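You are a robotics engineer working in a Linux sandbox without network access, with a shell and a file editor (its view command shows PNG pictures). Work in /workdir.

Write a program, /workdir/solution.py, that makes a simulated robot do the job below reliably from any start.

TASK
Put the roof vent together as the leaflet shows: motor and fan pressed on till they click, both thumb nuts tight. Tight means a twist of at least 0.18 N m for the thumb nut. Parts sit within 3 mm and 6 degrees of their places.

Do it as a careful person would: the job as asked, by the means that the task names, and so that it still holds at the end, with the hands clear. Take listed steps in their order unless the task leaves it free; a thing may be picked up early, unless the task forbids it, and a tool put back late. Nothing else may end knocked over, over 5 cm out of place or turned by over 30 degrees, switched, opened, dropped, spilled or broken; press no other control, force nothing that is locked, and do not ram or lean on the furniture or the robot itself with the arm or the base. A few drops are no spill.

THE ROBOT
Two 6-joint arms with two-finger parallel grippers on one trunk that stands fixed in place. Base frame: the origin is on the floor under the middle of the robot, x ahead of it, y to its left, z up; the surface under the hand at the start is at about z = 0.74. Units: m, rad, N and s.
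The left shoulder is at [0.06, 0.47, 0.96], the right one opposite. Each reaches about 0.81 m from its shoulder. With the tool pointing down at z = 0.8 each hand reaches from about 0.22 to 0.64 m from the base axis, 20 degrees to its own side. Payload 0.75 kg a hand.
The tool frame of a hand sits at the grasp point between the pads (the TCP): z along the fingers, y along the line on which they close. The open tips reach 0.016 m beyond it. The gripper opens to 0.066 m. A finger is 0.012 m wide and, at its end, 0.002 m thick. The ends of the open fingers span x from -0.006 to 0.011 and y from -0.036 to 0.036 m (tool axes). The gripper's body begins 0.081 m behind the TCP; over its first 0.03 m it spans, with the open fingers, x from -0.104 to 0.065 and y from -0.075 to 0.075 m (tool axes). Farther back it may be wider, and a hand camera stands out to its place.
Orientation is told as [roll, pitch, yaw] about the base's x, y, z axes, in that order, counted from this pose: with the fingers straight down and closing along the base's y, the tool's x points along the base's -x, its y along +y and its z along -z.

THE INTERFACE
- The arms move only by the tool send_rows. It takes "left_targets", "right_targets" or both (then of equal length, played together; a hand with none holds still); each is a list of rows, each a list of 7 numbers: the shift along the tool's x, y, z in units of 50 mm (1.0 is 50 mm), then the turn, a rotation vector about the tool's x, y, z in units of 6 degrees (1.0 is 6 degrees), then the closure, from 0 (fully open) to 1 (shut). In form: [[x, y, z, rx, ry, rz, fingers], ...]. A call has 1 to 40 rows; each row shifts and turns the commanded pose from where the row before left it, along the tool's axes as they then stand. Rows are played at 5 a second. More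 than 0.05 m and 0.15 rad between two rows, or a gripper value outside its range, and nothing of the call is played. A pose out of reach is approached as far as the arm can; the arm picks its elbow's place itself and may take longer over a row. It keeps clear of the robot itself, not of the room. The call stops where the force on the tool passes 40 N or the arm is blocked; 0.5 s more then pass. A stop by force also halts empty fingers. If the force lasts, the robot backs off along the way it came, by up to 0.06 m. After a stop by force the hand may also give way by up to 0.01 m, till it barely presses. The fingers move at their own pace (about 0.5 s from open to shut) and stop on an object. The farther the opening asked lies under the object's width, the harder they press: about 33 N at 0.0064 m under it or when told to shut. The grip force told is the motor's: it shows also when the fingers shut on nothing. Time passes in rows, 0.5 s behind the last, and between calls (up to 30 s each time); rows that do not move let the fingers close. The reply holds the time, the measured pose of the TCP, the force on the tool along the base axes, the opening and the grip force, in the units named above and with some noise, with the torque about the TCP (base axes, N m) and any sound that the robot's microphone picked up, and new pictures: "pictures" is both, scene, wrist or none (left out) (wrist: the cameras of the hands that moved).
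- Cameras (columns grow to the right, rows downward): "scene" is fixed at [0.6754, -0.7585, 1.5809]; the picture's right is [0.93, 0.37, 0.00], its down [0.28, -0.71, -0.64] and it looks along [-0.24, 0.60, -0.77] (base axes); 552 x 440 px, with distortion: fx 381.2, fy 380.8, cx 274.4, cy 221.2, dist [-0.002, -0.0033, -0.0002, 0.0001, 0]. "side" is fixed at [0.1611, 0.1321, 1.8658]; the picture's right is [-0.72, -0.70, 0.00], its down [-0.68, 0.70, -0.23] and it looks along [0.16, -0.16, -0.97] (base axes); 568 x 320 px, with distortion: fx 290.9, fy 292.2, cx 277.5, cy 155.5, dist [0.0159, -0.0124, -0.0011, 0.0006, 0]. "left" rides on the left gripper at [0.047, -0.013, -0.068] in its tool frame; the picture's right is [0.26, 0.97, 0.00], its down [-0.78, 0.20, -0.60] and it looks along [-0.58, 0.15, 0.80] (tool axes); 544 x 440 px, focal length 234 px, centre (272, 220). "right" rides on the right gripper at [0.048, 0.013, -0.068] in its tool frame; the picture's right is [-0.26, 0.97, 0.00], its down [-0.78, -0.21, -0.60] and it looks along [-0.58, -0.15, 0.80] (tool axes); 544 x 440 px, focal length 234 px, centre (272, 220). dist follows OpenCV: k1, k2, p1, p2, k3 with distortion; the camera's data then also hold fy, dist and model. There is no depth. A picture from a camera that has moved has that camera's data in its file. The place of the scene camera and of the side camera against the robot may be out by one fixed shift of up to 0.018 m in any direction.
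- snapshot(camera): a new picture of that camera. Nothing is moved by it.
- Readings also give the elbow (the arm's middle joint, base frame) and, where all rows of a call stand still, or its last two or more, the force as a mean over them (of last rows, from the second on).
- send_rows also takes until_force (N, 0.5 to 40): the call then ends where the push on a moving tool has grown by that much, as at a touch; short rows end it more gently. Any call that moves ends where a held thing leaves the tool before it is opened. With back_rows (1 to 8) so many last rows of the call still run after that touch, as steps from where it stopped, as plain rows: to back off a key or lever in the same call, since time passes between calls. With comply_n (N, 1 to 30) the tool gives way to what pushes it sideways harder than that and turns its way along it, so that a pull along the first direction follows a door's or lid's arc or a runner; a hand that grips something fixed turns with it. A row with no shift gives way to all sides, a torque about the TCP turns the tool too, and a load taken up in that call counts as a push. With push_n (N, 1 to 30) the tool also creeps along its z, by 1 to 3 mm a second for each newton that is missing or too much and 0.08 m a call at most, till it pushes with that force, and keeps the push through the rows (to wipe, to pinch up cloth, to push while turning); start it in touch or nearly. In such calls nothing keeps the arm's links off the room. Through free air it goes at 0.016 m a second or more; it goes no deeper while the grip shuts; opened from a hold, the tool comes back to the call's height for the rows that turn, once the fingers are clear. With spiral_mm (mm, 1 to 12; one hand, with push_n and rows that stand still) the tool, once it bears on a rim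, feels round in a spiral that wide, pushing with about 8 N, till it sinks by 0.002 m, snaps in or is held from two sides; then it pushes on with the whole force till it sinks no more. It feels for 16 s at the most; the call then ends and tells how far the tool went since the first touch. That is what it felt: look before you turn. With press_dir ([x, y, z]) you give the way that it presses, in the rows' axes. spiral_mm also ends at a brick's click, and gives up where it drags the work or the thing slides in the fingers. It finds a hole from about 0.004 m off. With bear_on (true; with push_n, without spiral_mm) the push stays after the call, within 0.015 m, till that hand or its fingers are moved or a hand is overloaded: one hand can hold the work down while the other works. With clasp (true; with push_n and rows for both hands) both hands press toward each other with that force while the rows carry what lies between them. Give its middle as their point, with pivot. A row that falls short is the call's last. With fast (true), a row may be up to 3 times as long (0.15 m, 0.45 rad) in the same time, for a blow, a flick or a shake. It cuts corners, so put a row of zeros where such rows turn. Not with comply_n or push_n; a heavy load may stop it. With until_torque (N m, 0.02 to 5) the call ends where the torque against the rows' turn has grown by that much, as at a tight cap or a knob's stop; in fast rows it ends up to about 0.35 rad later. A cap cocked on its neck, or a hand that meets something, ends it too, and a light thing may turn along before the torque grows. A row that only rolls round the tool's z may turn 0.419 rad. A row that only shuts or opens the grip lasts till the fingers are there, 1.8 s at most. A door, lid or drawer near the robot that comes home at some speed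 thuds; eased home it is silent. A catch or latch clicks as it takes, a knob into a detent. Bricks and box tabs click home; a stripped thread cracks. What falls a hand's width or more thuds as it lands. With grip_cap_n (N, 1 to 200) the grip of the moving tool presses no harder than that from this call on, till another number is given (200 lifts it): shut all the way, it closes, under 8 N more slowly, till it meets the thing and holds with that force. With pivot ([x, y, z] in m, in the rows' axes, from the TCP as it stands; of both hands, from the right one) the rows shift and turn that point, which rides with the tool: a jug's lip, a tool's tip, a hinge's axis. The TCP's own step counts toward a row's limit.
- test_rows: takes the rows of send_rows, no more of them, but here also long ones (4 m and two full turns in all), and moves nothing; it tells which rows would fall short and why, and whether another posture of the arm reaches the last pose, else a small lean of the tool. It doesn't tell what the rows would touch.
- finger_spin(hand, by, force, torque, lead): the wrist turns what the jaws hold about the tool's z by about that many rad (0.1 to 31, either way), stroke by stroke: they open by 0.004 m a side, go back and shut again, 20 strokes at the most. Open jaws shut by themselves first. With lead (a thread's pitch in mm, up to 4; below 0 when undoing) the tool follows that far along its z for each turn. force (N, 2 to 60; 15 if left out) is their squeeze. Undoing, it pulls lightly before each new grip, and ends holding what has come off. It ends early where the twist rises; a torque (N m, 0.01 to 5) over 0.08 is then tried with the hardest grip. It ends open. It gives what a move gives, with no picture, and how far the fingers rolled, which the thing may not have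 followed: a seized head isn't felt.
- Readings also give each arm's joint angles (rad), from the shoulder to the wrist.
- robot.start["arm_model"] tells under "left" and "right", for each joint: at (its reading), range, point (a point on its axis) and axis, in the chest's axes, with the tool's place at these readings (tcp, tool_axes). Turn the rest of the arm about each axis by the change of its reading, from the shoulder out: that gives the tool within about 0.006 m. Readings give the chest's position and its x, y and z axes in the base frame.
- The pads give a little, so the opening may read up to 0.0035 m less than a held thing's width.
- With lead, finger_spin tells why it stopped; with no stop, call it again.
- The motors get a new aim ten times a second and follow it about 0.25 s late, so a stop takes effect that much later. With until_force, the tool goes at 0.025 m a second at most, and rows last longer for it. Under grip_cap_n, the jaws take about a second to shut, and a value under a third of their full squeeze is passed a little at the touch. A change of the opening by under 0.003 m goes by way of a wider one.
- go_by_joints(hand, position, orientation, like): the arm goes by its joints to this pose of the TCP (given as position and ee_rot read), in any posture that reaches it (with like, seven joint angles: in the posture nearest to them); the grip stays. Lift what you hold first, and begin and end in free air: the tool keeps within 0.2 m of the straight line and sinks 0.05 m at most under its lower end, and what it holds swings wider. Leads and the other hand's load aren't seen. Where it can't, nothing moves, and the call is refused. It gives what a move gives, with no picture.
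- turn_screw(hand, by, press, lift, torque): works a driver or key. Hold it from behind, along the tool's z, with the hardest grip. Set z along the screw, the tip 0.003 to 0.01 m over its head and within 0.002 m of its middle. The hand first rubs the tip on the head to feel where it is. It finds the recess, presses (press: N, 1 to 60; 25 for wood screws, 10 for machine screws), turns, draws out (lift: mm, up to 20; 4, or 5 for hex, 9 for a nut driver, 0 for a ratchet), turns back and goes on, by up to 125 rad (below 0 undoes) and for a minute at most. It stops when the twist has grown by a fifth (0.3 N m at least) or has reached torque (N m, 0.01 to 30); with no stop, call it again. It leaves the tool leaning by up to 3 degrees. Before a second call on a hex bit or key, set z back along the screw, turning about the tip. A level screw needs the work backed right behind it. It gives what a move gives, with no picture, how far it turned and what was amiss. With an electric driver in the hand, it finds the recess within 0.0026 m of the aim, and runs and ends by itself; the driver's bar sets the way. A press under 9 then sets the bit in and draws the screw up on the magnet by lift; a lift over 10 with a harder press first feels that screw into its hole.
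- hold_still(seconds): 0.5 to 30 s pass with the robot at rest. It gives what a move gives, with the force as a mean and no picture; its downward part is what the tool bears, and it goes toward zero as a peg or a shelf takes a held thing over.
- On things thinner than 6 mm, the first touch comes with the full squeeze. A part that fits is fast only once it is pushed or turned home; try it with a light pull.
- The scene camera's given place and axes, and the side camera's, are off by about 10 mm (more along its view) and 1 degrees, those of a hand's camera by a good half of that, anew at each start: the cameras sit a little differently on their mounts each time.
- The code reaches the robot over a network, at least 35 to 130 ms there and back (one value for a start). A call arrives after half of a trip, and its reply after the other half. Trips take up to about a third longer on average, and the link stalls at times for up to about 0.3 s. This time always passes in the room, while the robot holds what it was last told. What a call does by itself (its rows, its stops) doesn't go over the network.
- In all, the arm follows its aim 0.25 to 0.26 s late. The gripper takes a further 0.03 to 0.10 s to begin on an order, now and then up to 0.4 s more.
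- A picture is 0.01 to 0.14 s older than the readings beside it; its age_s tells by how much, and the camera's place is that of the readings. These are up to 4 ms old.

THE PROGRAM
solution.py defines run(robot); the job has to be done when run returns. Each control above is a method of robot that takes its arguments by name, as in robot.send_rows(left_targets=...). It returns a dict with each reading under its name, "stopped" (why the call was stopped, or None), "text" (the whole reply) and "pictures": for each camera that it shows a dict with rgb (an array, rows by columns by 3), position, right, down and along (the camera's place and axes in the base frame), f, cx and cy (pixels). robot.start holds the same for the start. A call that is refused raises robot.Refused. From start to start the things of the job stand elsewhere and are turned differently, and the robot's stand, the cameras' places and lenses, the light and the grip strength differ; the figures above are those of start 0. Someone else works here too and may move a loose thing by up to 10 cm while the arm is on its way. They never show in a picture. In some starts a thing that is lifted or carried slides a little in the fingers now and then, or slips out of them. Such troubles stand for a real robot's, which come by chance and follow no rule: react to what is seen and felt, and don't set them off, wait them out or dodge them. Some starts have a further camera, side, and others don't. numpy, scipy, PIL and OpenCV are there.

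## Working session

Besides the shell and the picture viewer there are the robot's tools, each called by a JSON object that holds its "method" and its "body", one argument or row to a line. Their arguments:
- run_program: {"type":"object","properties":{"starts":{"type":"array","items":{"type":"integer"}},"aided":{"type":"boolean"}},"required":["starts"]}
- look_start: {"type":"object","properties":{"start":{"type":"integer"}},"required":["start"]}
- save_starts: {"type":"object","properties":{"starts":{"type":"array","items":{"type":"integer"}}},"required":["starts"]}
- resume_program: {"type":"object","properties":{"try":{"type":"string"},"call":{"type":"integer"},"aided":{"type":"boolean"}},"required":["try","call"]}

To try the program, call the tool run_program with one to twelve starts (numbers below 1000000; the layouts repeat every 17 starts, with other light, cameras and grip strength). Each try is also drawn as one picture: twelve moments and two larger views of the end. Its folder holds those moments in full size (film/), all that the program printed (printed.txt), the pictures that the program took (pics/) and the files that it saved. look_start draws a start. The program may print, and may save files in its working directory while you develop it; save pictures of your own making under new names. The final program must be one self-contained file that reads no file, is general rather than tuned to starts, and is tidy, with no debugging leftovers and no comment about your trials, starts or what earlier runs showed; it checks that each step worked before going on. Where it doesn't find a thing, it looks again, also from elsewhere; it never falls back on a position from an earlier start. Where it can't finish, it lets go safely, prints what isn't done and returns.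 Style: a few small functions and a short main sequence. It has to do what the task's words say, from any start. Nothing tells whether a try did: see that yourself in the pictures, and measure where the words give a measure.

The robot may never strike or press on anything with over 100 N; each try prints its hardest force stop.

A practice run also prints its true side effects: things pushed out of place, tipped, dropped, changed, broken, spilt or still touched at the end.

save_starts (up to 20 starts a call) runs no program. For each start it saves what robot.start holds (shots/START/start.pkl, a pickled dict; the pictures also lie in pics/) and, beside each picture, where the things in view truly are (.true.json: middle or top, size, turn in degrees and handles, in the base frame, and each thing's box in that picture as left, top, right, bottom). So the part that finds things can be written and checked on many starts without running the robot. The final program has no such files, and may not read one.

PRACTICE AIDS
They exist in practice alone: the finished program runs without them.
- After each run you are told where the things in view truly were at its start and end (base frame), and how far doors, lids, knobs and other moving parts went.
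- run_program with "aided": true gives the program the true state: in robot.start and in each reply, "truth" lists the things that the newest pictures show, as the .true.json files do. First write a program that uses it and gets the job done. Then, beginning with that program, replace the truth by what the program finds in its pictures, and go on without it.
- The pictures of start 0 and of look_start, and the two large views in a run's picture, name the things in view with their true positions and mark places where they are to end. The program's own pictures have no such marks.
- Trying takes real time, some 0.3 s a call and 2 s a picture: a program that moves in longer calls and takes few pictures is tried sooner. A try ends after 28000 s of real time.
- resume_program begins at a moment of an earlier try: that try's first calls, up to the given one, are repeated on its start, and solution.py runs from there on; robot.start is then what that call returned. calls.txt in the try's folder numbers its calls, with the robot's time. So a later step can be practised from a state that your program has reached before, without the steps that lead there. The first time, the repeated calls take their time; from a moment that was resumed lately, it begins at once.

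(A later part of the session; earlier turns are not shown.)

```bash
cd /workdir; python3 -c "
import json
for s in range(17):
    print('---',s)
    seen={}
    for c in ['scene','side','left','right']:
        try: t=json.load(open(f'shots/{s}/pics/000_{c}.true.json'))
        except Exception as e: print('no',c); continue
        if c=='scene':
            for o in (t if isinstance(t,list) else t.get('things',t)): print(o)
"
```

```text
--- 0
{'name': 'vent base', 'centre': [0.505, 0.007, 0.794], 'size': [0.198, 0.198, 0.109], 'yaw': -100.0, 'tilt': 0, 'foot_top_z': [0.74, 0.849], 'box': [282, 159, 349, 228]}
{'name': 'fly screen', 'centre': [0.498, 0.261, 0.749], 'size': [0.114, 0.114, 0.018], 'yaw': 87.0, 'tilt': 0, 'foot_top_z': [0.74, 0.758], 'box': [317, 139, 352, 162]}
{'name': 'vent dome', 'centre': [0.492, -0.404, 0.765], 'size': [0.21, 0.21, 0.05], 'yaw': -122.0, 'tilt': 0, 'foot_top_z': [0.74, 0.79], 'box': [213, 280, 304, 367]}
{'name': 'spacer', 'centre': [0.354, -0.146, 0.76], 'size': [0.018, 0.018, 0.04], 'yaw': -21.0, 'tilt': 0, 'foot_top_z': [0.74, 0.78], 'box': [244, 214, 252, 228]}
{'name': 'spacer', 'centre': [0.302, -0.414, 0.76], 'size': [0.018, 0.018, 0.04], 'yaw': -37.0, 'tilt': 0, 'foot_top_z': [0.74, 0.78], 'box': [179, 288, 189, 303]}
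{'name': 'fan motor', 'centre': [0.372, 0.171, 0.76], 'size': [0.036, 0.036, 0.041], 'yaw': -45.0, 'tilt': 0, 'foot_top_z': [0.74, 0.781], 'box': [286, 148, 297, 162]}
{'name': 'fan', 'centre': [0.343, 0.301, 0.753], 'size': [0.104, 0.106, 0.026], 'yaw': 92.0, 'tilt': 0, 'foot_top_z': [0.74, 0.766], 'box': [281, 122, 310, 143]}
{'name': 'thumb nut', 'centre': [0.313, 0.023, 0.747], 'size': [0.027, 0.027, 0.015], 'yaw': -31.0, 'tilt': 0, 'foot_top_z': [0.74, 0.755], 'box': [253, 177, 262, 186]}
{'name': 'thumb nut', 'centre': [0.299, -0.16, 0.747], 'size': [0.027, 0.027, 0.015], 'yaw': 30.0, 'tilt': 0, 'foot_top_z': [0.74, 0.755], 'box': [223, 217, 233, 227]}
--- 1
{'name': 'vent base', 'centre': [0.535, -0.027, 0.794], 'size': [0.198, 0.198, 0.109], 'yaw': -95.0, 'tilt': 0, 'foot_top_z': [0.74, 0.849], 'box': [265, 178, 334, 248]}
{'name': 'fly screen', 'centre': [0.44, 0.182, 0.749], 'size': [0.114, 0.114, 0.018], 'yaw': -76.0, 'tilt': 0, 'foot_top_z': [0.74, 0.758], 'box': [301, 145, 338, 173]}
{'name': 'vent dome', 'centre': [0.665, -0.328, 0.765], 'size': [0.21, 0.21, 0.05], 'yaw': -177.0, 'tilt': 0, 'foot_top_z': [0.74, 0.79], 'box': [216, 281, 302, 368]}
{'name': 'spacer', 'centre': [0.367, 0.083, 0.76], 'size': [0.018, 0.018, 0.04], 'yaw': 94.0, 'tilt': 0, 'foot_top_z': [0.74, 0.78], 'box': [278, 154, 285, 167]}
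{'name': 'spacer', 'centre': [0.388, -0.025, 0.76], 'size': [0.018, 0.018, 0.04], 'yaw': 114.0, 'tilt': 0, 'foot_top_z': [0.74, 0.78], 'box': [259, 178, 265, 191]}
{'name': 'fan motor', 'centre': [0.305, -0.019, 0.76], 'size': [0.036, 0.036, 0.041], 'yaw': 104.0, 'tilt': 0, 'foot_top_z': [0.74, 0.781], 'box': [238, 163, 250, 177]}
{'name': 'fan', 'centre': [0.584, 0.406, 0.753], 'size': [0.104, 0.106, 0.026], 'yaw': -134.0, 'tilt': 0, 'foot_top_z': [0.74, 0.766], 'box': [381, 130, 414, 155]}
{'name': 'thumb nut', 'centre': [0.44, -0.219, 0.747], 'size': [0.027, 0.027, 0.015], 'yaw': 55.0, 'tilt': 0, 'foot_top_z': [0.74, 0.755], 'box': [222, 233, 233, 244]}
{'name': 'thumb nut', 'centre': [0.374, -0.461, 0.747], 'size': [0.027, 0.027, 0.015], 'yaw': -139.0, 'tilt': 0, 'foot_top_z': [0.74, 0.755], 'box': [136, 278, 149, 289]}
--- 2
{'name': 'vent base', 'centre': [0.474, 0.087, 0.794], 'size': [0.198, 0.198, 0.109], 'yaw': 84.0, 'tilt': 0, 'foot_top_z': [0.74, 0.849], 'box': [201, 169, 289, 259]}
{'name': 'fly screen', 'centre': [0.496, 0.324, 0.749], 'size': [0.114, 0.114, 0.018], 'yaw': -87.0, 'tilt': 0, 'foot_top_z': [0.74, 0.758], 'box': [167, 282, 230, 332]}
{'name': 'vent dome', 'centre': [0.544, -0.27, 0.765], 'size': [0.21, 0.21, 0.05], 'yaw': 6.0, 'tilt': 0, 'foot_top_z': [0.74, 0.79], 'box': [219, 125, 292, 166]}
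{'name': 'spacer', 'centre': [0.635, -0.077, 0.76], 'size': [0.018, 0.018, 0.04], 'yaw': 35.0, 'tilt': 0, 'foot_top_z': [0.74, 0.78], 'box': [198, 164, 207, 181]}
{'name': 'spacer', 'centre': [0.339, -0.252, 0.76], 'size': [0.018, 0.018, 0.04], 'yaw': -79.0, 'tilt': 0, 'foot_top_z': [0.74, 0.78], 'box': [322, 144, 330, 160]}
{'name': 'fan motor', 'centre': [0.273, 0.093, 0.76], 'size': [0.036, 0.036, 0.041], 'yaw': -155.0, 'tilt': 0, 'foot_top_z': [0.74, 0.781], 'box': [325, 229, 343, 250]}
{'name': 'fan', 'centre': [0.345, 0.409, 0.753], 'size': [0.104, 0.106, 0.026], 'yaw': -160.0, 'tilt': 0, 'foot_top_z': [0.74, 0.766], 'box': [234, 331, 296, 390]}
{'name': 'thumb nut', 'centre': [0.508, -0.069, 0.747], 'size': [0.027, 0.027, 0.015], 'yaw': 5.0, 'tilt': 0, 'foot_top_z': [0.74, 0.755], 'box': [244, 179, 255, 189]}
{'name': 'thumb nut', 'centre': [0.343, -0.09, 0.747], 'size': [0.027, 0.027, 0.015], 'yaw': 164.0, 'tilt': 0, 'foot_top_z': [0.74, 0.755], 'box': [309, 184, 321, 194]}
--- 3
{'name': 'vent base', 'centre': [0.452, -0.05, 0.794], 'size': [0.198, 0.198, 0.109], 'yaw': -89.0, 'tilt': 0, 'foot_top_z': [0.74, 0.849], 'box': [274, 198, 345, 267]}
{'name': 'fly screen', 'centre': [0.529, 0.163, 0.749], 'size': [0.114, 0.114, 0.018], 'yaw': -9.0, 'tilt': 0, 'foot_top_z': [0.74, 0.758], 'box': [361, 198, 401, 232]}
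{'name': 'vent dome', 'centre': [0.526, -0.394, 0.765], 'size': [0.21, 0.21, 0.05], 'yaw': -170.0, 'tilt': 0, 'foot_top_z': [0.74, 0.79], 'box': [179, 289, 267, 378]}
{'name': 'spacer', 'centre': [0.319, -0.26, 0.76], 'size': [0.018, 0.018, 0.04], 'yaw': -171.0, 'tilt': 0, 'foot_top_z': [0.74, 0.78], 'box': [216, 233, 225, 246]}
{'name': 'spacer', 'centre': [0.301, 0.022, 0.76], 'size': [0.018, 0.018, 0.04], 'yaw': 159.0, 'tilt': 0, 'foot_top_z': [0.74, 0.78], 'box': [291, 178, 299, 191]}
{'name': 'fan motor', 'centre': [0.342, 0.152, 0.76], 'size': [0.036, 0.036, 0.041], 'yaw': 167.0, 'tilt': 0, 'foot_top_z': [0.74, 0.781], 'box': [329, 167, 342, 181]}
{'name': 'fan', 'centre': [0.357, 0.299, 0.753], 'size': [0.104, 0.106, 0.026], 'yaw': -111.0, 'tilt': 0, 'foot_top_z': [0.74, 0.766], 'box': [355, 144, 389, 170]}
{'name': 'thumb nut', 'centre': [0.298, -0.128, 0.747], 'size': [0.027, 0.027, 0.015], 'yaw': -164.0, 'tilt': 0, 'foot_top_z': [0.74, 0.755], 'box': [249, 207, 259, 217]}
{'name': 'thumb nut', 'centre': [0.55, -0.198, 0.747], 'size': [0.027, 0.027, 0.015], 'yaw': -124.0, 'tilt': 0, 'foot_top_z': [0.74, 0.755], 'box': [287, 285, 297, 297]}
--- 4
{'name': 'vent base', 'centre': [0.522, 0.021, 0.794], 'size': [0.198, 0.198, 0.109], 'yaw': -100.0, 'tilt': 0, 'foot_top_z': [0.74, 0.849], 'box': [201, 227, 278, 276]}
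{'name': 'fly screen', 'centre': [0.602, 0.275, 0.749], 'size': [0.114, 0.114, 0.018], 'yaw': -89.0, 'tilt': 0, 'foot_top_z': [0.74, 0.758], 'box': [116, 271, 164, 309]}
{'name': 'vent dome', 'centre': [0.681, -0.276, 0.765], 'size': [0.21, 0.21, 0.05], 'yaw': 119.0, 'tilt': 0, 'foot_top_z': [0.74, 0.79], 'box': [246, 150, 317, 197]}
{'name': 'spacer', 'centre': [0.296, 0.023, 0.76], 'size': [0.018, 0.018, 0.04], 'yaw': 12.0, 'tilt': 0, 'foot_top_z': [0.74, 0.78], 'box': [295, 296, 304, 312]}
{'name': 'spacer', 'centre': [0.333, -0.313, 0.76], 'size': [0.018, 0.018, 0.04], 'yaw': 131.0, 'tilt': 0, 'foot_top_z': [0.74, 0.78], 'box': [376, 220, 385, 235]}
{'name': 'fan motor', 'centre': [0.406, 0.359, 0.76], 'size': [0.036, 0.036, 0.041], 'yaw': 27.0, 'tilt': 0, 'foot_top_z': [0.74, 0.781], 'box': [148, 348, 167, 369]}
{'name': 'fan', 'centre': [0.596, 0.424, 0.753], 'size': [0.104, 0.106, 0.026], 'yaw': 104.0, 'tilt': 0, 'foot_top_z': [0.74, 0.766], 'box': [65, 304, 112, 343]}
{'name': 'thumb nut', 'centre': [0.371, -0.027, 0.747], 'size': [0.027, 0.027, 0.015], 'yaw': -44.0, 'tilt': 0, 'foot_top_z': [0.74, 0.755], 'box': [288, 272, 299, 284]}
{'name': 'thumb nut', 'centre': [0.341, -0.211, 0.747], 'size': [0.027, 0.027, 0.015], 'yaw': 66.0, 'tilt': 0, 'foot_top_z': [0.74, 0.755], 'box': [347, 242, 357, 253]}
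--- 5
{'name': 'vent base', 'centre': [0.519, -0.019, 0.794], 'size': [0.198, 0.198, 0.109], 'yaw': -165.0, 'tilt': 0, 'foot_top_z': [0.74, 0.849], 'box': [265, 160, 370, 258]}
{'name': 'fly screen', 'centre': [0.438, 0.193, 0.749], 'size': [0.114, 0.114, 0.018], 'yaw': -88.0, 'tilt': 0, 'foot_top_z': [0.74, 0.758], 'box': [218, 152, 271, 186]}
{'name': 'vent dome', 'centre': [0.457, -0.359, 0.765], 'size': [0.21, 0.21, 0.05], 'yaw': 1.0, 'tilt': 0, 'foot_top_z': [0.74, 0.79], 'box': [296, 312, 445, 443]}
{'name': 'spacer', 'centre': [0.296, 0.159, 0.76], 'size': [0.018, 0.018, 0.04], 'yaw': 115.0, 'tilt': 0, 'foot_top_z': [0.74, 0.78], 'box': [176, 174, 188, 195]}
{'name': 'spacer', 'centre': [0.287, -0.288, 0.76], 'size': [0.018, 0.018, 0.04], 'yaw': -175.0, 'tilt': 0, 'foot_top_z': [0.74, 0.78], 'box': [235, 347, 249, 374]}
{'name': 'fan motor', 'centre': [0.337, 0.033, 0.76], 'size': [0.036, 0.036, 0.041], 'yaw': 142.0, 'tilt': 0, 'foot_top_z': [0.74, 0.781], 'box': [208, 208, 228, 232]}
{'name': 'fan', 'centre': [0.384, 0.355, 0.753], 'size': [0.104, 0.106, 0.026], 'yaw': 59.0, 'tilt': 0, 'foot_top_z': [0.74, 0.766], 'box': [179, 121, 225, 149]}
{'name': 'thumb nut', 'centre': [0.356, -0.093, 0.747], 'size': [0.027, 0.027, 0.015], 'yaw': -136.0, 'tilt': 0, 'foot_top_z': [0.74, 0.755], 'box': [240, 257, 256, 271]}
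{'name': 'thumb nut', 'centre': [0.315, -0.146, 0.747], 'size': [0.027, 0.027, 0.015], 'yaw': -150.0, 'tilt': 0, 'foot_top_z': [0.74, 0.755], 'box': [226, 284, 243, 300]}
--- 6
{'name': 'vent base', 'centre': [0.475, 0.1, 0.794], 'size': [0.198, 0.198, 0.109], 'yaw': -90.0, 'tilt': 0, 'foot_top_z': [0.74, 0.849], 'box': [199, 182, 287, 271]}
{'name': 'fly screen', 'centre': [0.489, 0.329, 0.749], 'size': [0.114, 0.114, 0.018], 'yaw': -62.0, 'tilt': 0, 'foot_top_z': [0.74, 0.758], 'box': [201, 175, 245, 201]}
{'name': 'vent dome', 'centre': [0.484, -0.282, 0.765], 'size': [0.21, 0.21, 0.05], 'yaw': -175.0, 'tilt': 0, 'foot_top_z': [0.74, 0.79], 'box': [252, 323, 379, 437]}
{'name': 'spacer', 'centre': [0.541, -0.047, 0.76], 'size': [0.018, 0.018, 0.04], 'yaw': 18.0, 'tilt': 0, 'foot_top_z': [0.74, 0.78], 'box': [290, 260, 300, 280]}
{'name': 'spacer', 'centre': [0.584, -0.063, 0.76], 'size': [0.018, 0.018, 0.04], 'yaw': -126.0, 'tilt': 0, 'foot_top_z': [0.74, 0.78], 'box': [311, 261, 321, 281]}
{'name': 'fan motor', 'centre': [0.287, 0.388, 0.76], 'size': [0.036, 0.036, 0.041], 'yaw': 124.0, 'tilt': 0, 'foot_top_z': [0.74, 0.781], 'box': [135, 177, 149, 194]}
{'name': 'fan', 'centre': [0.486, 0.519, 0.753], 'size': [0.104, 0.106, 0.026], 'yaw': 36.0, 'tilt': 0, 'foot_top_z': [0.74, 0.766], 'box': [187, 143, 223, 164]}
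{'name': 'thumb nut', 'centre': [0.298, 0.067, 0.747], 'size': [0.027, 0.027, 0.015], 'yaw': -110.0, 'tilt': 0, 'foot_top_z': [0.74, 0.755], 'box': [161, 258, 175, 271]}
{'name': 'thumb nut', 'centre': [0.347, 0.082, 0.747], 'size': [0.027, 0.027, 0.015], 'yaw': -179.0, 'tilt': 0, 'foot_top_z': [0.74, 0.755], 'box': [183, 250, 196, 261]}
--- 7
{'name': 'vent base', 'centre': [0.412, -0.005, 0.794], 'size': [0.198, 0.198, 0.109], 'yaw': 93.0, 'tilt': 0, 'foot_top_z': [0.74, 0.849], 'box': [260, 160, 353, 257]}
{'name': 'fly screen', 'centre': [0.458, 0.279, 0.749], 'size': [0.114, 0.114, 0.018], 'yaw': -171.0, 'tilt': 0, 'foot_top_z': [0.74, 0.758], 'box': [265, 134, 309, 161]}
{'name': 'vent dome', 'centre': [0.425, -0.25, 0.765], 'size': [0.21, 0.21, 0.05], 'yaw': 97.0, 'tilt': 0, 'foot_top_z': [0.74, 0.79], 'box': [299, 263, 420, 365]}
{'name': 'spacer', 'centre': [0.552, 0.025, 0.76], 'size': [0.018, 0.018, 0.04], 'yaw': 143.0, 'tilt': 0, 'foot_top_z': [0.74, 0.78], 'box': [356, 186, 367, 206]}
{'name': 'spacer', 'centre': [0.28, 0.043, 0.76], 'size': [0.018, 0.018, 0.04], 'yaw': -25.0, 'tilt': 0, 'foot_top_z': [0.74, 0.78], 'box': [236, 203, 246, 223]}
{'name': 'fan motor', 'centre': [0.325, 0.177, 0.76], 'size': [0.036, 0.036, 0.041], 'yaw': -152.0, 'tilt': 0, 'foot_top_z': [0.74, 0.781], 'box': [239, 166, 254, 185]}
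{'name': 'fan', 'centre': [0.303, 0.366, 0.753], 'size': [0.104, 0.106, 0.026], 'yaw': 143.0, 'tilt': 0, 'foot_top_z': [0.74, 0.766], 'box': [205, 126, 242, 151]}
{'name': 'thumb nut', 'centre': [0.318, -0.408, 0.747], 'size': [0.027, 0.027, 0.015], 'yaw': -33.0, 'tilt': 0, 'foot_top_z': [0.74, 0.755], 'box': [326, 396, 345, 417]}
{'name': 'thumb nut', 'centre': [0.224, -0.214, 0.747], 'size': [0.027, 0.027, 0.015], 'yaw': 95.0, 'tilt': 0, 'foot_top_z': [0.74, 0.755], 'box': [235, 310, 252, 327]}
--- 8
{'name': 'vent base', 'centre': [0.549, -0.025, 0.794], 'size': [0.198, 0.198, 0.109], 'yaw': 174.0, 'tilt': 0, 'foot_top_z': [0.74, 0.849], 'box': [261, 151, 341, 220]}
{'name': 'fly screen', 'centre': [0.599, 0.168, 0.749], 'size': [0.114, 0.114, 0.018], 'yaw': -102.0, 'tilt': 0, 'foot_top_z': [0.74, 0.758], 'box': [262, 149, 303, 170]}
{'name': 'vent dome', 'centre': [0.495, -0.469, 0.765], 'size': [0.21, 0.21, 0.05], 'yaw': -79.0, 'tilt': 0, 'foot_top_z': [0.74, 0.79], 'box': [337, 278, 461, 374]}
{'name': 'spacer', 'centre': [0.318, 0.081, 0.76], 'size': [0.018, 0.018, 0.04], 'yaw': -71.0, 'tilt': 0, 'foot_top_z': [0.74, 0.78], 'box': [193, 184, 203, 202]}
{'name': 'spacer', 'centre': [0.297, 0.138, 0.76], 'size': [0.018, 0.018, 0.04], 'yaw': 93.0, 'tilt': 0, 'foot_top_z': [0.74, 0.78], 'box': [178, 176, 188, 193]}
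{'name': 'fan motor', 'centre': [0.372, 0.13, 0.76], 'size': [0.036, 0.036, 0.041], 'yaw': 157.0, 'tilt': 0, 'foot_top_z': [0.74, 0.781], 'box': [205, 171, 219, 189]}
{'name': 'fan', 'centre': [0.418, 0.247, 0.753], 'size': [0.104, 0.106, 0.026], 'yaw': 30.0, 'tilt': 0, 'foot_top_z': [0.74, 0.766], 'box': [193, 151, 231, 172]}
{'name': 'thumb nut', 'centre': [0.428, -0.177, 0.747], 'size': [0.027, 0.027, 0.015], 'yaw': 36.0, 'tilt': 0, 'foot_top_z': [0.74, 0.755], 'box': [280, 235, 293, 246]}
{'name': 'thumb nut', 'centre': [0.44, -0.3, 0.747], 'size': [0.027, 0.027, 0.015], 'yaw': 62.0, 'tilt': 0, 'foot_top_z': [0.74, 0.755], 'box': [314, 266, 328, 279]}
--- 9
{'name': 'vent base', 'centre': [0.471, 0.001, 0.794], 'size': [0.198, 0.198, 0.109], 'yaw': -115.0, 'tilt': 0, 'foot_top_z': [0.74, 0.849], 'box': [219, 200, 306, 284]}
{'name': 'fly screen', 'centre': [0.557, 0.252, 0.749], 'size': [0.114, 0.114, 0.018], 'yaw': 93.0, 'tilt': 0, 'foot_top_z': [0.74, 0.758], 'box': [168, 306, 227, 349]}
{'name': 'vent dome', 'centre': [0.556, -0.353, 0.765], 'size': [0.21, 0.21, 0.05], 'yaw': -29.0, 'tilt': 0, 'foot_top_z': [0.74, 0.79], 'box': [217, 157, 292, 198]}
{'name': 'spacer', 'centre': [0.435, -0.17, 0.76], 'size': [0.018, 0.018, 0.04], 'yaw': -90.0, 'tilt': 0, 'foot_top_z': [0.74, 0.78], 'box': [284, 202, 292, 220]}
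{'name': 'spacer', 'centre': [0.308, -0.049, 0.76], 'size': [0.018, 0.018, 0.04], 'yaw': -176.0, 'tilt': 0, 'foot_top_z': [0.74, 0.78], 'box': [331, 234, 341, 253]}
{'name': 'fan motor', 'centre': [0.284, 0.007, 0.76], 'size': [0.036, 0.036, 0.041], 'yaw': 159.0, 'tilt': 0, 'foot_top_z': [0.74, 0.781], 'box': [336, 250, 353, 271]}
{'name': 'fan', 'centre': [0.4, 0.253, 0.753], 'size': [0.104, 0.106, 0.026], 'yaw': 20.0, 'tilt': 0, 'foot_top_z': [0.74, 0.766], 'box': [251, 315, 306, 356]}
{'name': 'thumb nut', 'centre': [0.33, -0.312, 0.747], 'size': [0.027, 0.027, 0.015], 'yaw': -55.0, 'tilt': 0, 'foot_top_z': [0.74, 0.755], 'box': [329, 185, 339, 194]}
{'name': 'thumb nut', 'centre': [0.364, -0.251, 0.747], 'size': [0.027, 0.027, 0.015], 'yaw': -175.0, 'tilt': 0, 'foot_top_z': [0.74, 0.755], 'box': [314, 196, 325, 204]}
--- 10
{'name': 'vent base', 'centre': [0.442, -0.016, 0.794], 'size': [0.198, 0.198, 0.109], 'yaw': 174.0, 'tilt': 0, 'foot_top_z': [0.74, 0.849], 'box': [199, 154, 304, 241]}
{'name': 'fly screen', 'centre': [0.617, 0.282, 0.749], 'size': [0.114, 0.114, 0.018], 'yaw': -95.0, 'tilt': 0, 'foot_top_z': [0.74, 0.758], 'box': [295, 107, 320, 132]}
{'name': 'vent dome', 'centre': [0.392, -0.39, 0.765], 'size': [0.21, 0.21, 0.05], 'yaw': 10.0, 'tilt': 0, 'foot_top_z': [0.74, 0.79], 'box': [198, 310, 353, 445]}
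{'name': 'spacer', 'centre': [0.418, -0.228, 0.76], 'size': [0.018, 0.018, 0.04], 'yaw': 50.0, 'tilt': 0, 'foot_top_z': [0.74, 0.78], 'box': [260, 266, 272, 291]}
{'name': 'spacer', 'centre': [0.275, 0.052, 0.76], 'size': [0.018, 0.018, 0.04], 'yaw': 173.0, 'tilt': 0, 'foot_top_z': [0.74, 0.78], 'box': [153, 178, 165, 200]}
{'name': 'fan motor', 'centre': [0.446, 0.19, 0.76], 'size': [0.036, 0.036, 0.041], 'yaw': 143.0, 'tilt': 0, 'foot_top_z': [0.74, 0.781], 'box': [224, 132, 241, 153]}
{'name': 'fan', 'centre': [0.351, 0.319, 0.753], 'size': [0.104, 0.106, 0.026], 'yaw': -138.0, 'tilt': 0, 'foot_top_z': [0.74, 0.766], 'box': [159, 109, 205, 135]}
{'name': 'thumb nut', 'centre': [0.328, -0.228, 0.747], 'size': [0.027, 0.027, 0.015], 'yaw': -179.0, 'tilt': 0, 'foot_top_z': [0.74, 0.755], 'box': [201, 284, 220, 301]}
{'name': 'thumb nut', 'centre': [0.283, -0.15, 0.747], 'size': [0.027, 0.027, 0.015], 'yaw': -28.0, 'tilt': 0, 'foot_top_z': [0.74, 0.755], 'box': [167, 256, 185, 272]}
{'name': 'leaflet', 'centre': [0.746, -0.08, 0.873], 'size': [0.42, 0.193, 0.265], 'yaw': -71.0, 'tilt': 0, 'foot_top_z': [0.74, 1.005], 'box': [308, 27, 553, 289]}
--- 11
{'name': 'vent base', 'centre': [0.575, 0.073, 0.794], 'size': [0.198, 0.198, 0.109], 'yaw': 12.0, 'tilt': 0, 'foot_top_z': [0.74, 0.849], 'box': [283, 135, 360, 204]}
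{'name': 'fly screen', 'centre': [0.657, 0.318, 0.749], 'size': [0.114, 0.114, 0.018], 'yaw': 57.0, 'tilt': 0, 'foot_top_z': [0.74, 0.758], 'box': [307, 112, 345, 134]}
{'name': 'vent dome', 'centre': [0.562, -0.258, 0.765], 'size': [0.21, 0.21, 0.05], 'yaw': 112.0, 'tilt': 0, 'foot_top_z': [0.74, 0.79], 'box': [308, 237, 412, 323]}
{'name': 'spacer', 'centre': [0.304, -0.288, 0.76], 'size': [0.018, 0.018, 0.04], 'yaw': 74.0, 'tilt': 0, 'foot_top_z': [0.74, 0.78], 'box': [232, 297, 244, 316]}
{'name': 'spacer', 'centre': [0.375, -0.047, 0.76], 'size': [0.018, 0.018, 0.04], 'yaw': 119.0, 'tilt': 0, 'foot_top_z': [0.74, 0.78], 'box': [249, 207, 258, 224]}
{'name': 'fan motor', 'centre': [0.387, 0.039, 0.76], 'size': [0.036, 0.036, 0.041], 'yaw': 59.0, 'tilt': 0, 'foot_top_z': [0.74, 0.781], 'box': [246, 183, 261, 201]}
{'name': 'fan', 'centre': [0.375, 0.263, 0.753], 'size': [0.104, 0.106, 0.026], 'yaw': -97.0, 'tilt': 0, 'foot_top_z': [0.74, 0.766], 'box': [218, 131, 255, 156]}
{'name': 'thumb nut', 'centre': [0.421, -0.493, 0.747], 'size': [0.027, 0.027, 0.015], 'yaw': -23.0, 'tilt': 0, 'foot_top_z': [0.74, 0.755], 'box': [317, 391, 334, 411]}
{'name': 'thumb nut', 'centre': [0.44, -0.082, 0.747], 'size': [0.027, 0.027, 0.015], 'yaw': 142.0, 'tilt': 0, 'foot_top_z': [0.74, 0.755], 'box': [278, 219, 290, 230]}
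--- 12
{'name': 'vent base', 'centre': [0.517, 0.182, 0.794], 'size': [0.198, 0.198, 0.109], 'yaw': -178.0, 'tilt': 0, 'foot_top_z': [0.74, 0.849], 'box': [170, 204, 283, 305]}
{'name': 'fly screen', 'centre': [0.612, 0.391, 0.749], 'size': [0.114, 0.114, 0.018], 'yaw': -90.0, 'tilt': 0, 'foot_top_z': [0.74, 0.758], 'box': [76, 305, 153, 367]}
{'name': 'vent dome', 'centre': [0.537, -0.092, 0.765], 'size': [0.21, 0.21, 0.05], 'yaw': -167.0, 'tilt': 0, 'foot_top_z': [0.74, 0.79], 'box': [223, 143, 321, 207]}
{'name': 'spacer', 'centre': [0.376, 0.106, 0.76], 'size': [0.018, 0.018, 0.04], 'yaw': -18.0, 'tilt': 0, 'foot_top_z': [0.74, 0.78], 'box': [310, 234, 322, 258]}
{'name': 'spacer', 'centre': [0.358, -0.268, 0.76], 'size': [0.018, 0.018, 0.04], 'yaw': -129.0, 'tilt': 0, 'foot_top_z': [0.74, 0.78], 'box': [369, 132, 379, 151]}
{'name': 'fan motor', 'centre': [0.489, 0.365, 0.76], 'size': [0.036, 0.036, 0.041], 'yaw': -39.0, 'tilt': 0, 'foot_top_z': [0.74, 0.781], 'box': [180, 325, 205, 356]}
{'name': 'fan', 'centre': [0.369, 0.368, 0.753], 'size': [0.104, 0.106, 0.026], 'yaw': -93.0, 'tilt': 0, 'foot_top_z': [0.74, 0.766], 'box': [229, 338, 302, 405]}
{'name': 'thumb nut', 'centre': [0.312, 0.043, 0.747], 'size': [0.027, 0.027, 0.015], 'yaw': -90.0, 'tilt': 0, 'foot_top_z': [0.74, 0.755], 'box': [351, 230, 367, 244]}
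{'name': 'thumb nut', 'centre': [0.326, -0.027, 0.747], 'size': [0.027, 0.027, 0.015], 'yaw': -94.0, 'tilt': 0, 'foot_top_z': [0.74, 0.755], 'box': [353, 207, 369, 219]}
--- 13
{'name': 'vent base', 'centre': [0.528, -0.044, 0.794], 'size': [0.198, 0.198, 0.109], 'yaw': -176.0, 'tilt': 0, 'foot_top_z': [0.74, 0.849], 'box': [233, 172, 314, 246]}
{'name': 'fly screen', 'centre': [0.552, 0.225, 0.749], 'size': [0.114, 0.114, 0.018], 'yaw': -89.0, 'tilt': 0, 'foot_top_z': [0.74, 0.758], 'box': [176, 267, 229, 312]}
{'name': 'vent dome', 'centre': [0.553, -0.355, 0.765], 'size': [0.21, 0.21, 0.05], 'yaw': 135.0, 'tilt': 0, 'foot_top_z': [0.74, 0.79], 'box': [285, 106, 358, 155]}
{'name': 'spacer', 'centre': [0.279, -0.114, 0.76], 'size': [0.018, 0.018, 0.04], 'yaw': -105.0, 'tilt': 0, 'foot_top_z': [0.74, 0.78], 'box': [374, 221, 384, 237]}
{'name': 'spacer', 'centre': [0.383, 0.08, 0.76], 'size': [0.018, 0.018, 0.04], 'yaw': 27.0, 'tilt': 0, 'foot_top_z': [0.74, 0.78], 'box': [296, 261, 305, 278]}
{'name': 'fan motor', 'centre': [0.303, 0.125, 0.76], 'size': [0.036, 0.036, 0.041], 'yaw': 53.0, 'tilt': 0, 'foot_top_z': [0.74, 0.781], 'box': [314, 293, 326, 312]}
{'name': 'fan', 'centre': [0.366, 0.292, 0.753], 'size': [0.104, 0.106, 0.026], 'yaw': 59.0, 'tilt': 0, 'foot_top_z': [0.74, 0.766], 'box': [233, 326, 284, 375]}
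{'name': 'thumb nut', 'centre': [0.299, -0.251, 0.747], 'size': [0.027, 0.027, 0.015], 'yaw': -123.0, 'tilt': 0, 'foot_top_z': [0.74, 0.755], 'box': [388, 186, 399, 197]}
{'name': 'thumb nut', 'centre': [0.382, 0.025, 0.747], 'size': [0.027, 0.027, 0.015], 'yaw': -91.0, 'tilt': 0, 'foot_top_z': [0.74, 0.755], 'box': [307, 250, 319, 262]}
--- 14
{'name': 'vent base', 'centre': [0.474, 0.048, 0.794], 'size': [0.198, 0.198, 0.109], 'yaw': -93.0, 'tilt': 0, 'foot_top_z': [0.74, 0.849], 'box': [301, 187, 380, 269]}
{'name': 'fly screen', 'centre': [0.484, 0.297, 0.749], 'size': [0.114, 0.114, 0.018], 'yaw': -110.0, 'tilt': 0, 'foot_top_z': [0.74, 0.758], 'box': [356, 169, 396, 196]}
{'name': 'vent dome', 'centre': [0.465, -0.242, 0.765], 'size': [0.21, 0.21, 0.05], 'yaw': -80.0, 'tilt': 0, 'foot_top_z': [0.74, 0.79], 'box': [235, 283, 335, 377]}
{'name': 'spacer', 'centre': [0.405, 0.196, 0.76], 'size': [0.018, 0.018, 0.04], 'yaw': -86.0, 'tilt': 0, 'foot_top_z': [0.74, 0.78], 'box': [334, 182, 342, 197]}
{'name': 'spacer', 'centre': [0.316, -0.26, 0.76], 'size': [0.018, 0.018, 0.04], 'yaw': 153.0, 'tilt': 0, 'foot_top_z': [0.74, 0.78], 'box': [216, 291, 227, 309]}
{'name': 'fan motor', 'centre': [0.291, -0.101, 0.76], 'size': [0.036, 0.036, 0.041], 'yaw': 55.0, 'tilt': 0, 'foot_top_z': [0.74, 0.781], 'box': [241, 239, 256, 258]}
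{'name': 'fan', 'centre': [0.361, 0.457, 0.753], 'size': [0.104, 0.106, 0.026], 'yaw': 22.0, 'tilt': 0, 'foot_top_z': [0.74, 0.766], 'box': [339, 130, 372, 152]}
{'name': 'thumb nut', 'centre': [0.225, 0.1, 0.747], 'size': [0.027, 0.027, 0.015], 'yaw': 134.0, 'tilt': 0, 'foot_top_z': [0.74, 0.755], 'box': [261, 188, 270, 197]}
{'name': 'thumb nut', 'centre': [0.333, -0.01, 0.747], 'size': [0.027, 0.027, 0.015], 'yaw': 80.0, 'tilt': 0, 'foot_top_z': [0.74, 0.755], 'box': [276, 226, 287, 237]}
--- 15
{'name': 'vent base', 'centre': [0.438, -0.012, 0.794], 'size': [0.198, 0.198, 0.109], 'yaw': 79.0, 'tilt': 0, 'foot_top_z': [0.74, 0.849], 'box': [265, 190, 314, 255]}
{'name': 'fly screen', 'centre': [0.564, 0.31, 0.749], 'size': [0.114, 0.114, 0.018], 'yaw': 163.0, 'tilt': 0, 'foot_top_z': [0.74, 0.758], 'box': [240, 155, 274, 177]}
{'name': 'vent dome', 'centre': [0.465, -0.31, 0.765], 'size': [0.21, 0.21, 0.05], 'yaw': -177.0, 'tilt': 0, 'foot_top_z': [0.74, 0.79], 'box': [345, 250, 416, 310]}
{'name': 'spacer', 'centre': [0.437, 0.141, 0.76], 'size': [0.018, 0.018, 0.04], 'yaw': -160.0, 'tilt': 0, 'foot_top_z': [0.74, 0.78], 'box': [261, 196, 266, 209]}
{'name': 'spacer', 'centre': [0.286, -0.067, 0.76], 'size': [0.018, 0.018, 0.04], 'yaw': -109.0, 'tilt': 0, 'foot_top_z': [0.74, 0.78], 'box': [271, 255, 278, 269]}
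{'name': 'fan motor', 'centre': [0.376, 0.18, 0.76], 'size': [0.036, 0.036, 0.041], 'yaw': 35.0, 'tilt': 0, 'foot_top_z': [0.74, 0.781], 'box': [235, 200, 248, 215]}
{'name': 'fan', 'centre': [0.326, 0.343, 0.753], 'size': [0.104, 0.106, 0.026], 'yaw': -165.0, 'tilt': 0, 'foot_top_z': [0.74, 0.766], 'box': [182, 181, 214, 203]}
{'name': 'thumb nut', 'centre': [0.274, -0.13, 0.747], 'size': [0.027, 0.027, 0.015], 'yaw': -147.0, 'tilt': 0, 'foot_top_z': [0.74, 0.755], 'box': [282, 274, 291, 284]}
{'name': 'thumb nut', 'centre': [0.315, -0.347, 0.747], 'size': [0.027, 0.027, 0.015], 'yaw': 131.0, 'tilt': 0, 'foot_top_z': [0.74, 0.755], 'box': [349, 310, 360, 320]}
--- 16
{'name': 'vent base', 'centre': [0.518, -0.03, 0.794], 'size': [0.198, 0.198, 0.109], 'yaw': -94.0, 'tilt': 0, 'foot_top_z': [0.74, 0.849], 'box': [244, 175, 323, 250]}
{'name': 'fly screen', 'centre': [0.52, 0.2, 0.749], 'size': [0.114, 0.114, 0.018], 'yaw': -46.0, 'tilt': 0, 'foot_top_z': [0.74, 0.758], 'box': [233, 264, 285, 298]}
{'name': 'vent dome', 'centre': [0.661, -0.313, 0.765], 'size': [0.21, 0.21, 0.05], 'yaw': 154.0, 'tilt': 0, 'foot_top_z': [0.74, 0.79], 'box': [224, 151, 296, 188]}
{'name': 'spacer', 'centre': [0.365, -0.032, 0.76], 'size': [0.018, 0.018, 0.04], 'yaw': -107.0, 'tilt': 0, 'foot_top_z': [0.74, 0.78], 'box': [339, 220, 348, 237]}
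{'name': 'spacer', 'centre': [0.346, -0.229, 0.76], 'size': [0.018, 0.018, 0.04], 'yaw': -173.0, 'tilt': 0, 'foot_top_z': [0.74, 0.78], 'box': [358, 184, 366, 200]}
{'name': 'fan motor', 'centre': [0.322, 0.015, 0.76], 'size': [0.036, 0.036, 0.041], 'yaw': 174.0, 'tilt': 0, 'foot_top_z': [0.74, 0.781], 'box': [351, 234, 367, 253]}
{'name': 'fan', 'centre': [0.552, 0.426, 0.753], 'size': [0.104, 0.106, 0.026], 'yaw': -154.0, 'tilt': 0, 'foot_top_z': [0.74, 0.766], 'box': [183, 326, 238, 370]}
{'name': 'thumb nut', 'centre': [0.366, -0.123, 0.747], 'size': [0.027, 0.027, 0.015], 'yaw': 157.0, 'tilt': 0, 'foot_top_z': [0.74, 0.755], 'box': [343, 210, 354, 219]}
{'name': 'thumb nut', 'centre': [0.401, -0.182, 0.747], 'size': [0.027, 0.027, 0.015], 'yaw': -79.0, 'tilt': 0, 'foot_top_z': [0.74, 0.755], 'box': [334, 197, 344, 206]}
```

```bash
cd /workdir; mkdir -p view; python3 -c "
import cv2, numpy as np
for grp,name in [(range(0,9),'a'),(range(9,17),'b')]:
    ims=[]
    for s in grp:
        im=cv2.imread(f'shots/{s}/pics/000_scene.png'); print(s,im.shape)
        c=np.zeros((480,640,3),np.uint8); h,w=im.shape[:2]; c[:min(h,480),:min(w,640)]=im[:480,:640]
        cv2.putText(c,str(s),(5,25),0,0.8,(0,255,255),2); ims.append(c)
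    while len(ims)<9: ims.append(np.zeros((480,640,3),np.uint8))
    cv2.imwrite(f'view/scenes_{name}.png',np.vstack([np.hstack(ims[i:i+3]) for i in (0,3,6)]))
"
```

```text
0 (440, 552, 3)
1 (440, 552, 3)
2 (440, 552, 3)
3 (440, 552, 3)
4 (440, 552, 3)
5 (440, 552, 3)
6 (440, 552, 3)
7 (440, 552, 3)
8 (440, 552, 3)
9 (440, 552, 3)
10 (440, 552, 3)
11 (440, 552, 3)
12 (440, 552, 3)
13 (440, 552, 3)
14 (440, 552, 3)
15 (440, 552, 3)
16 (440, 552, 3)
```

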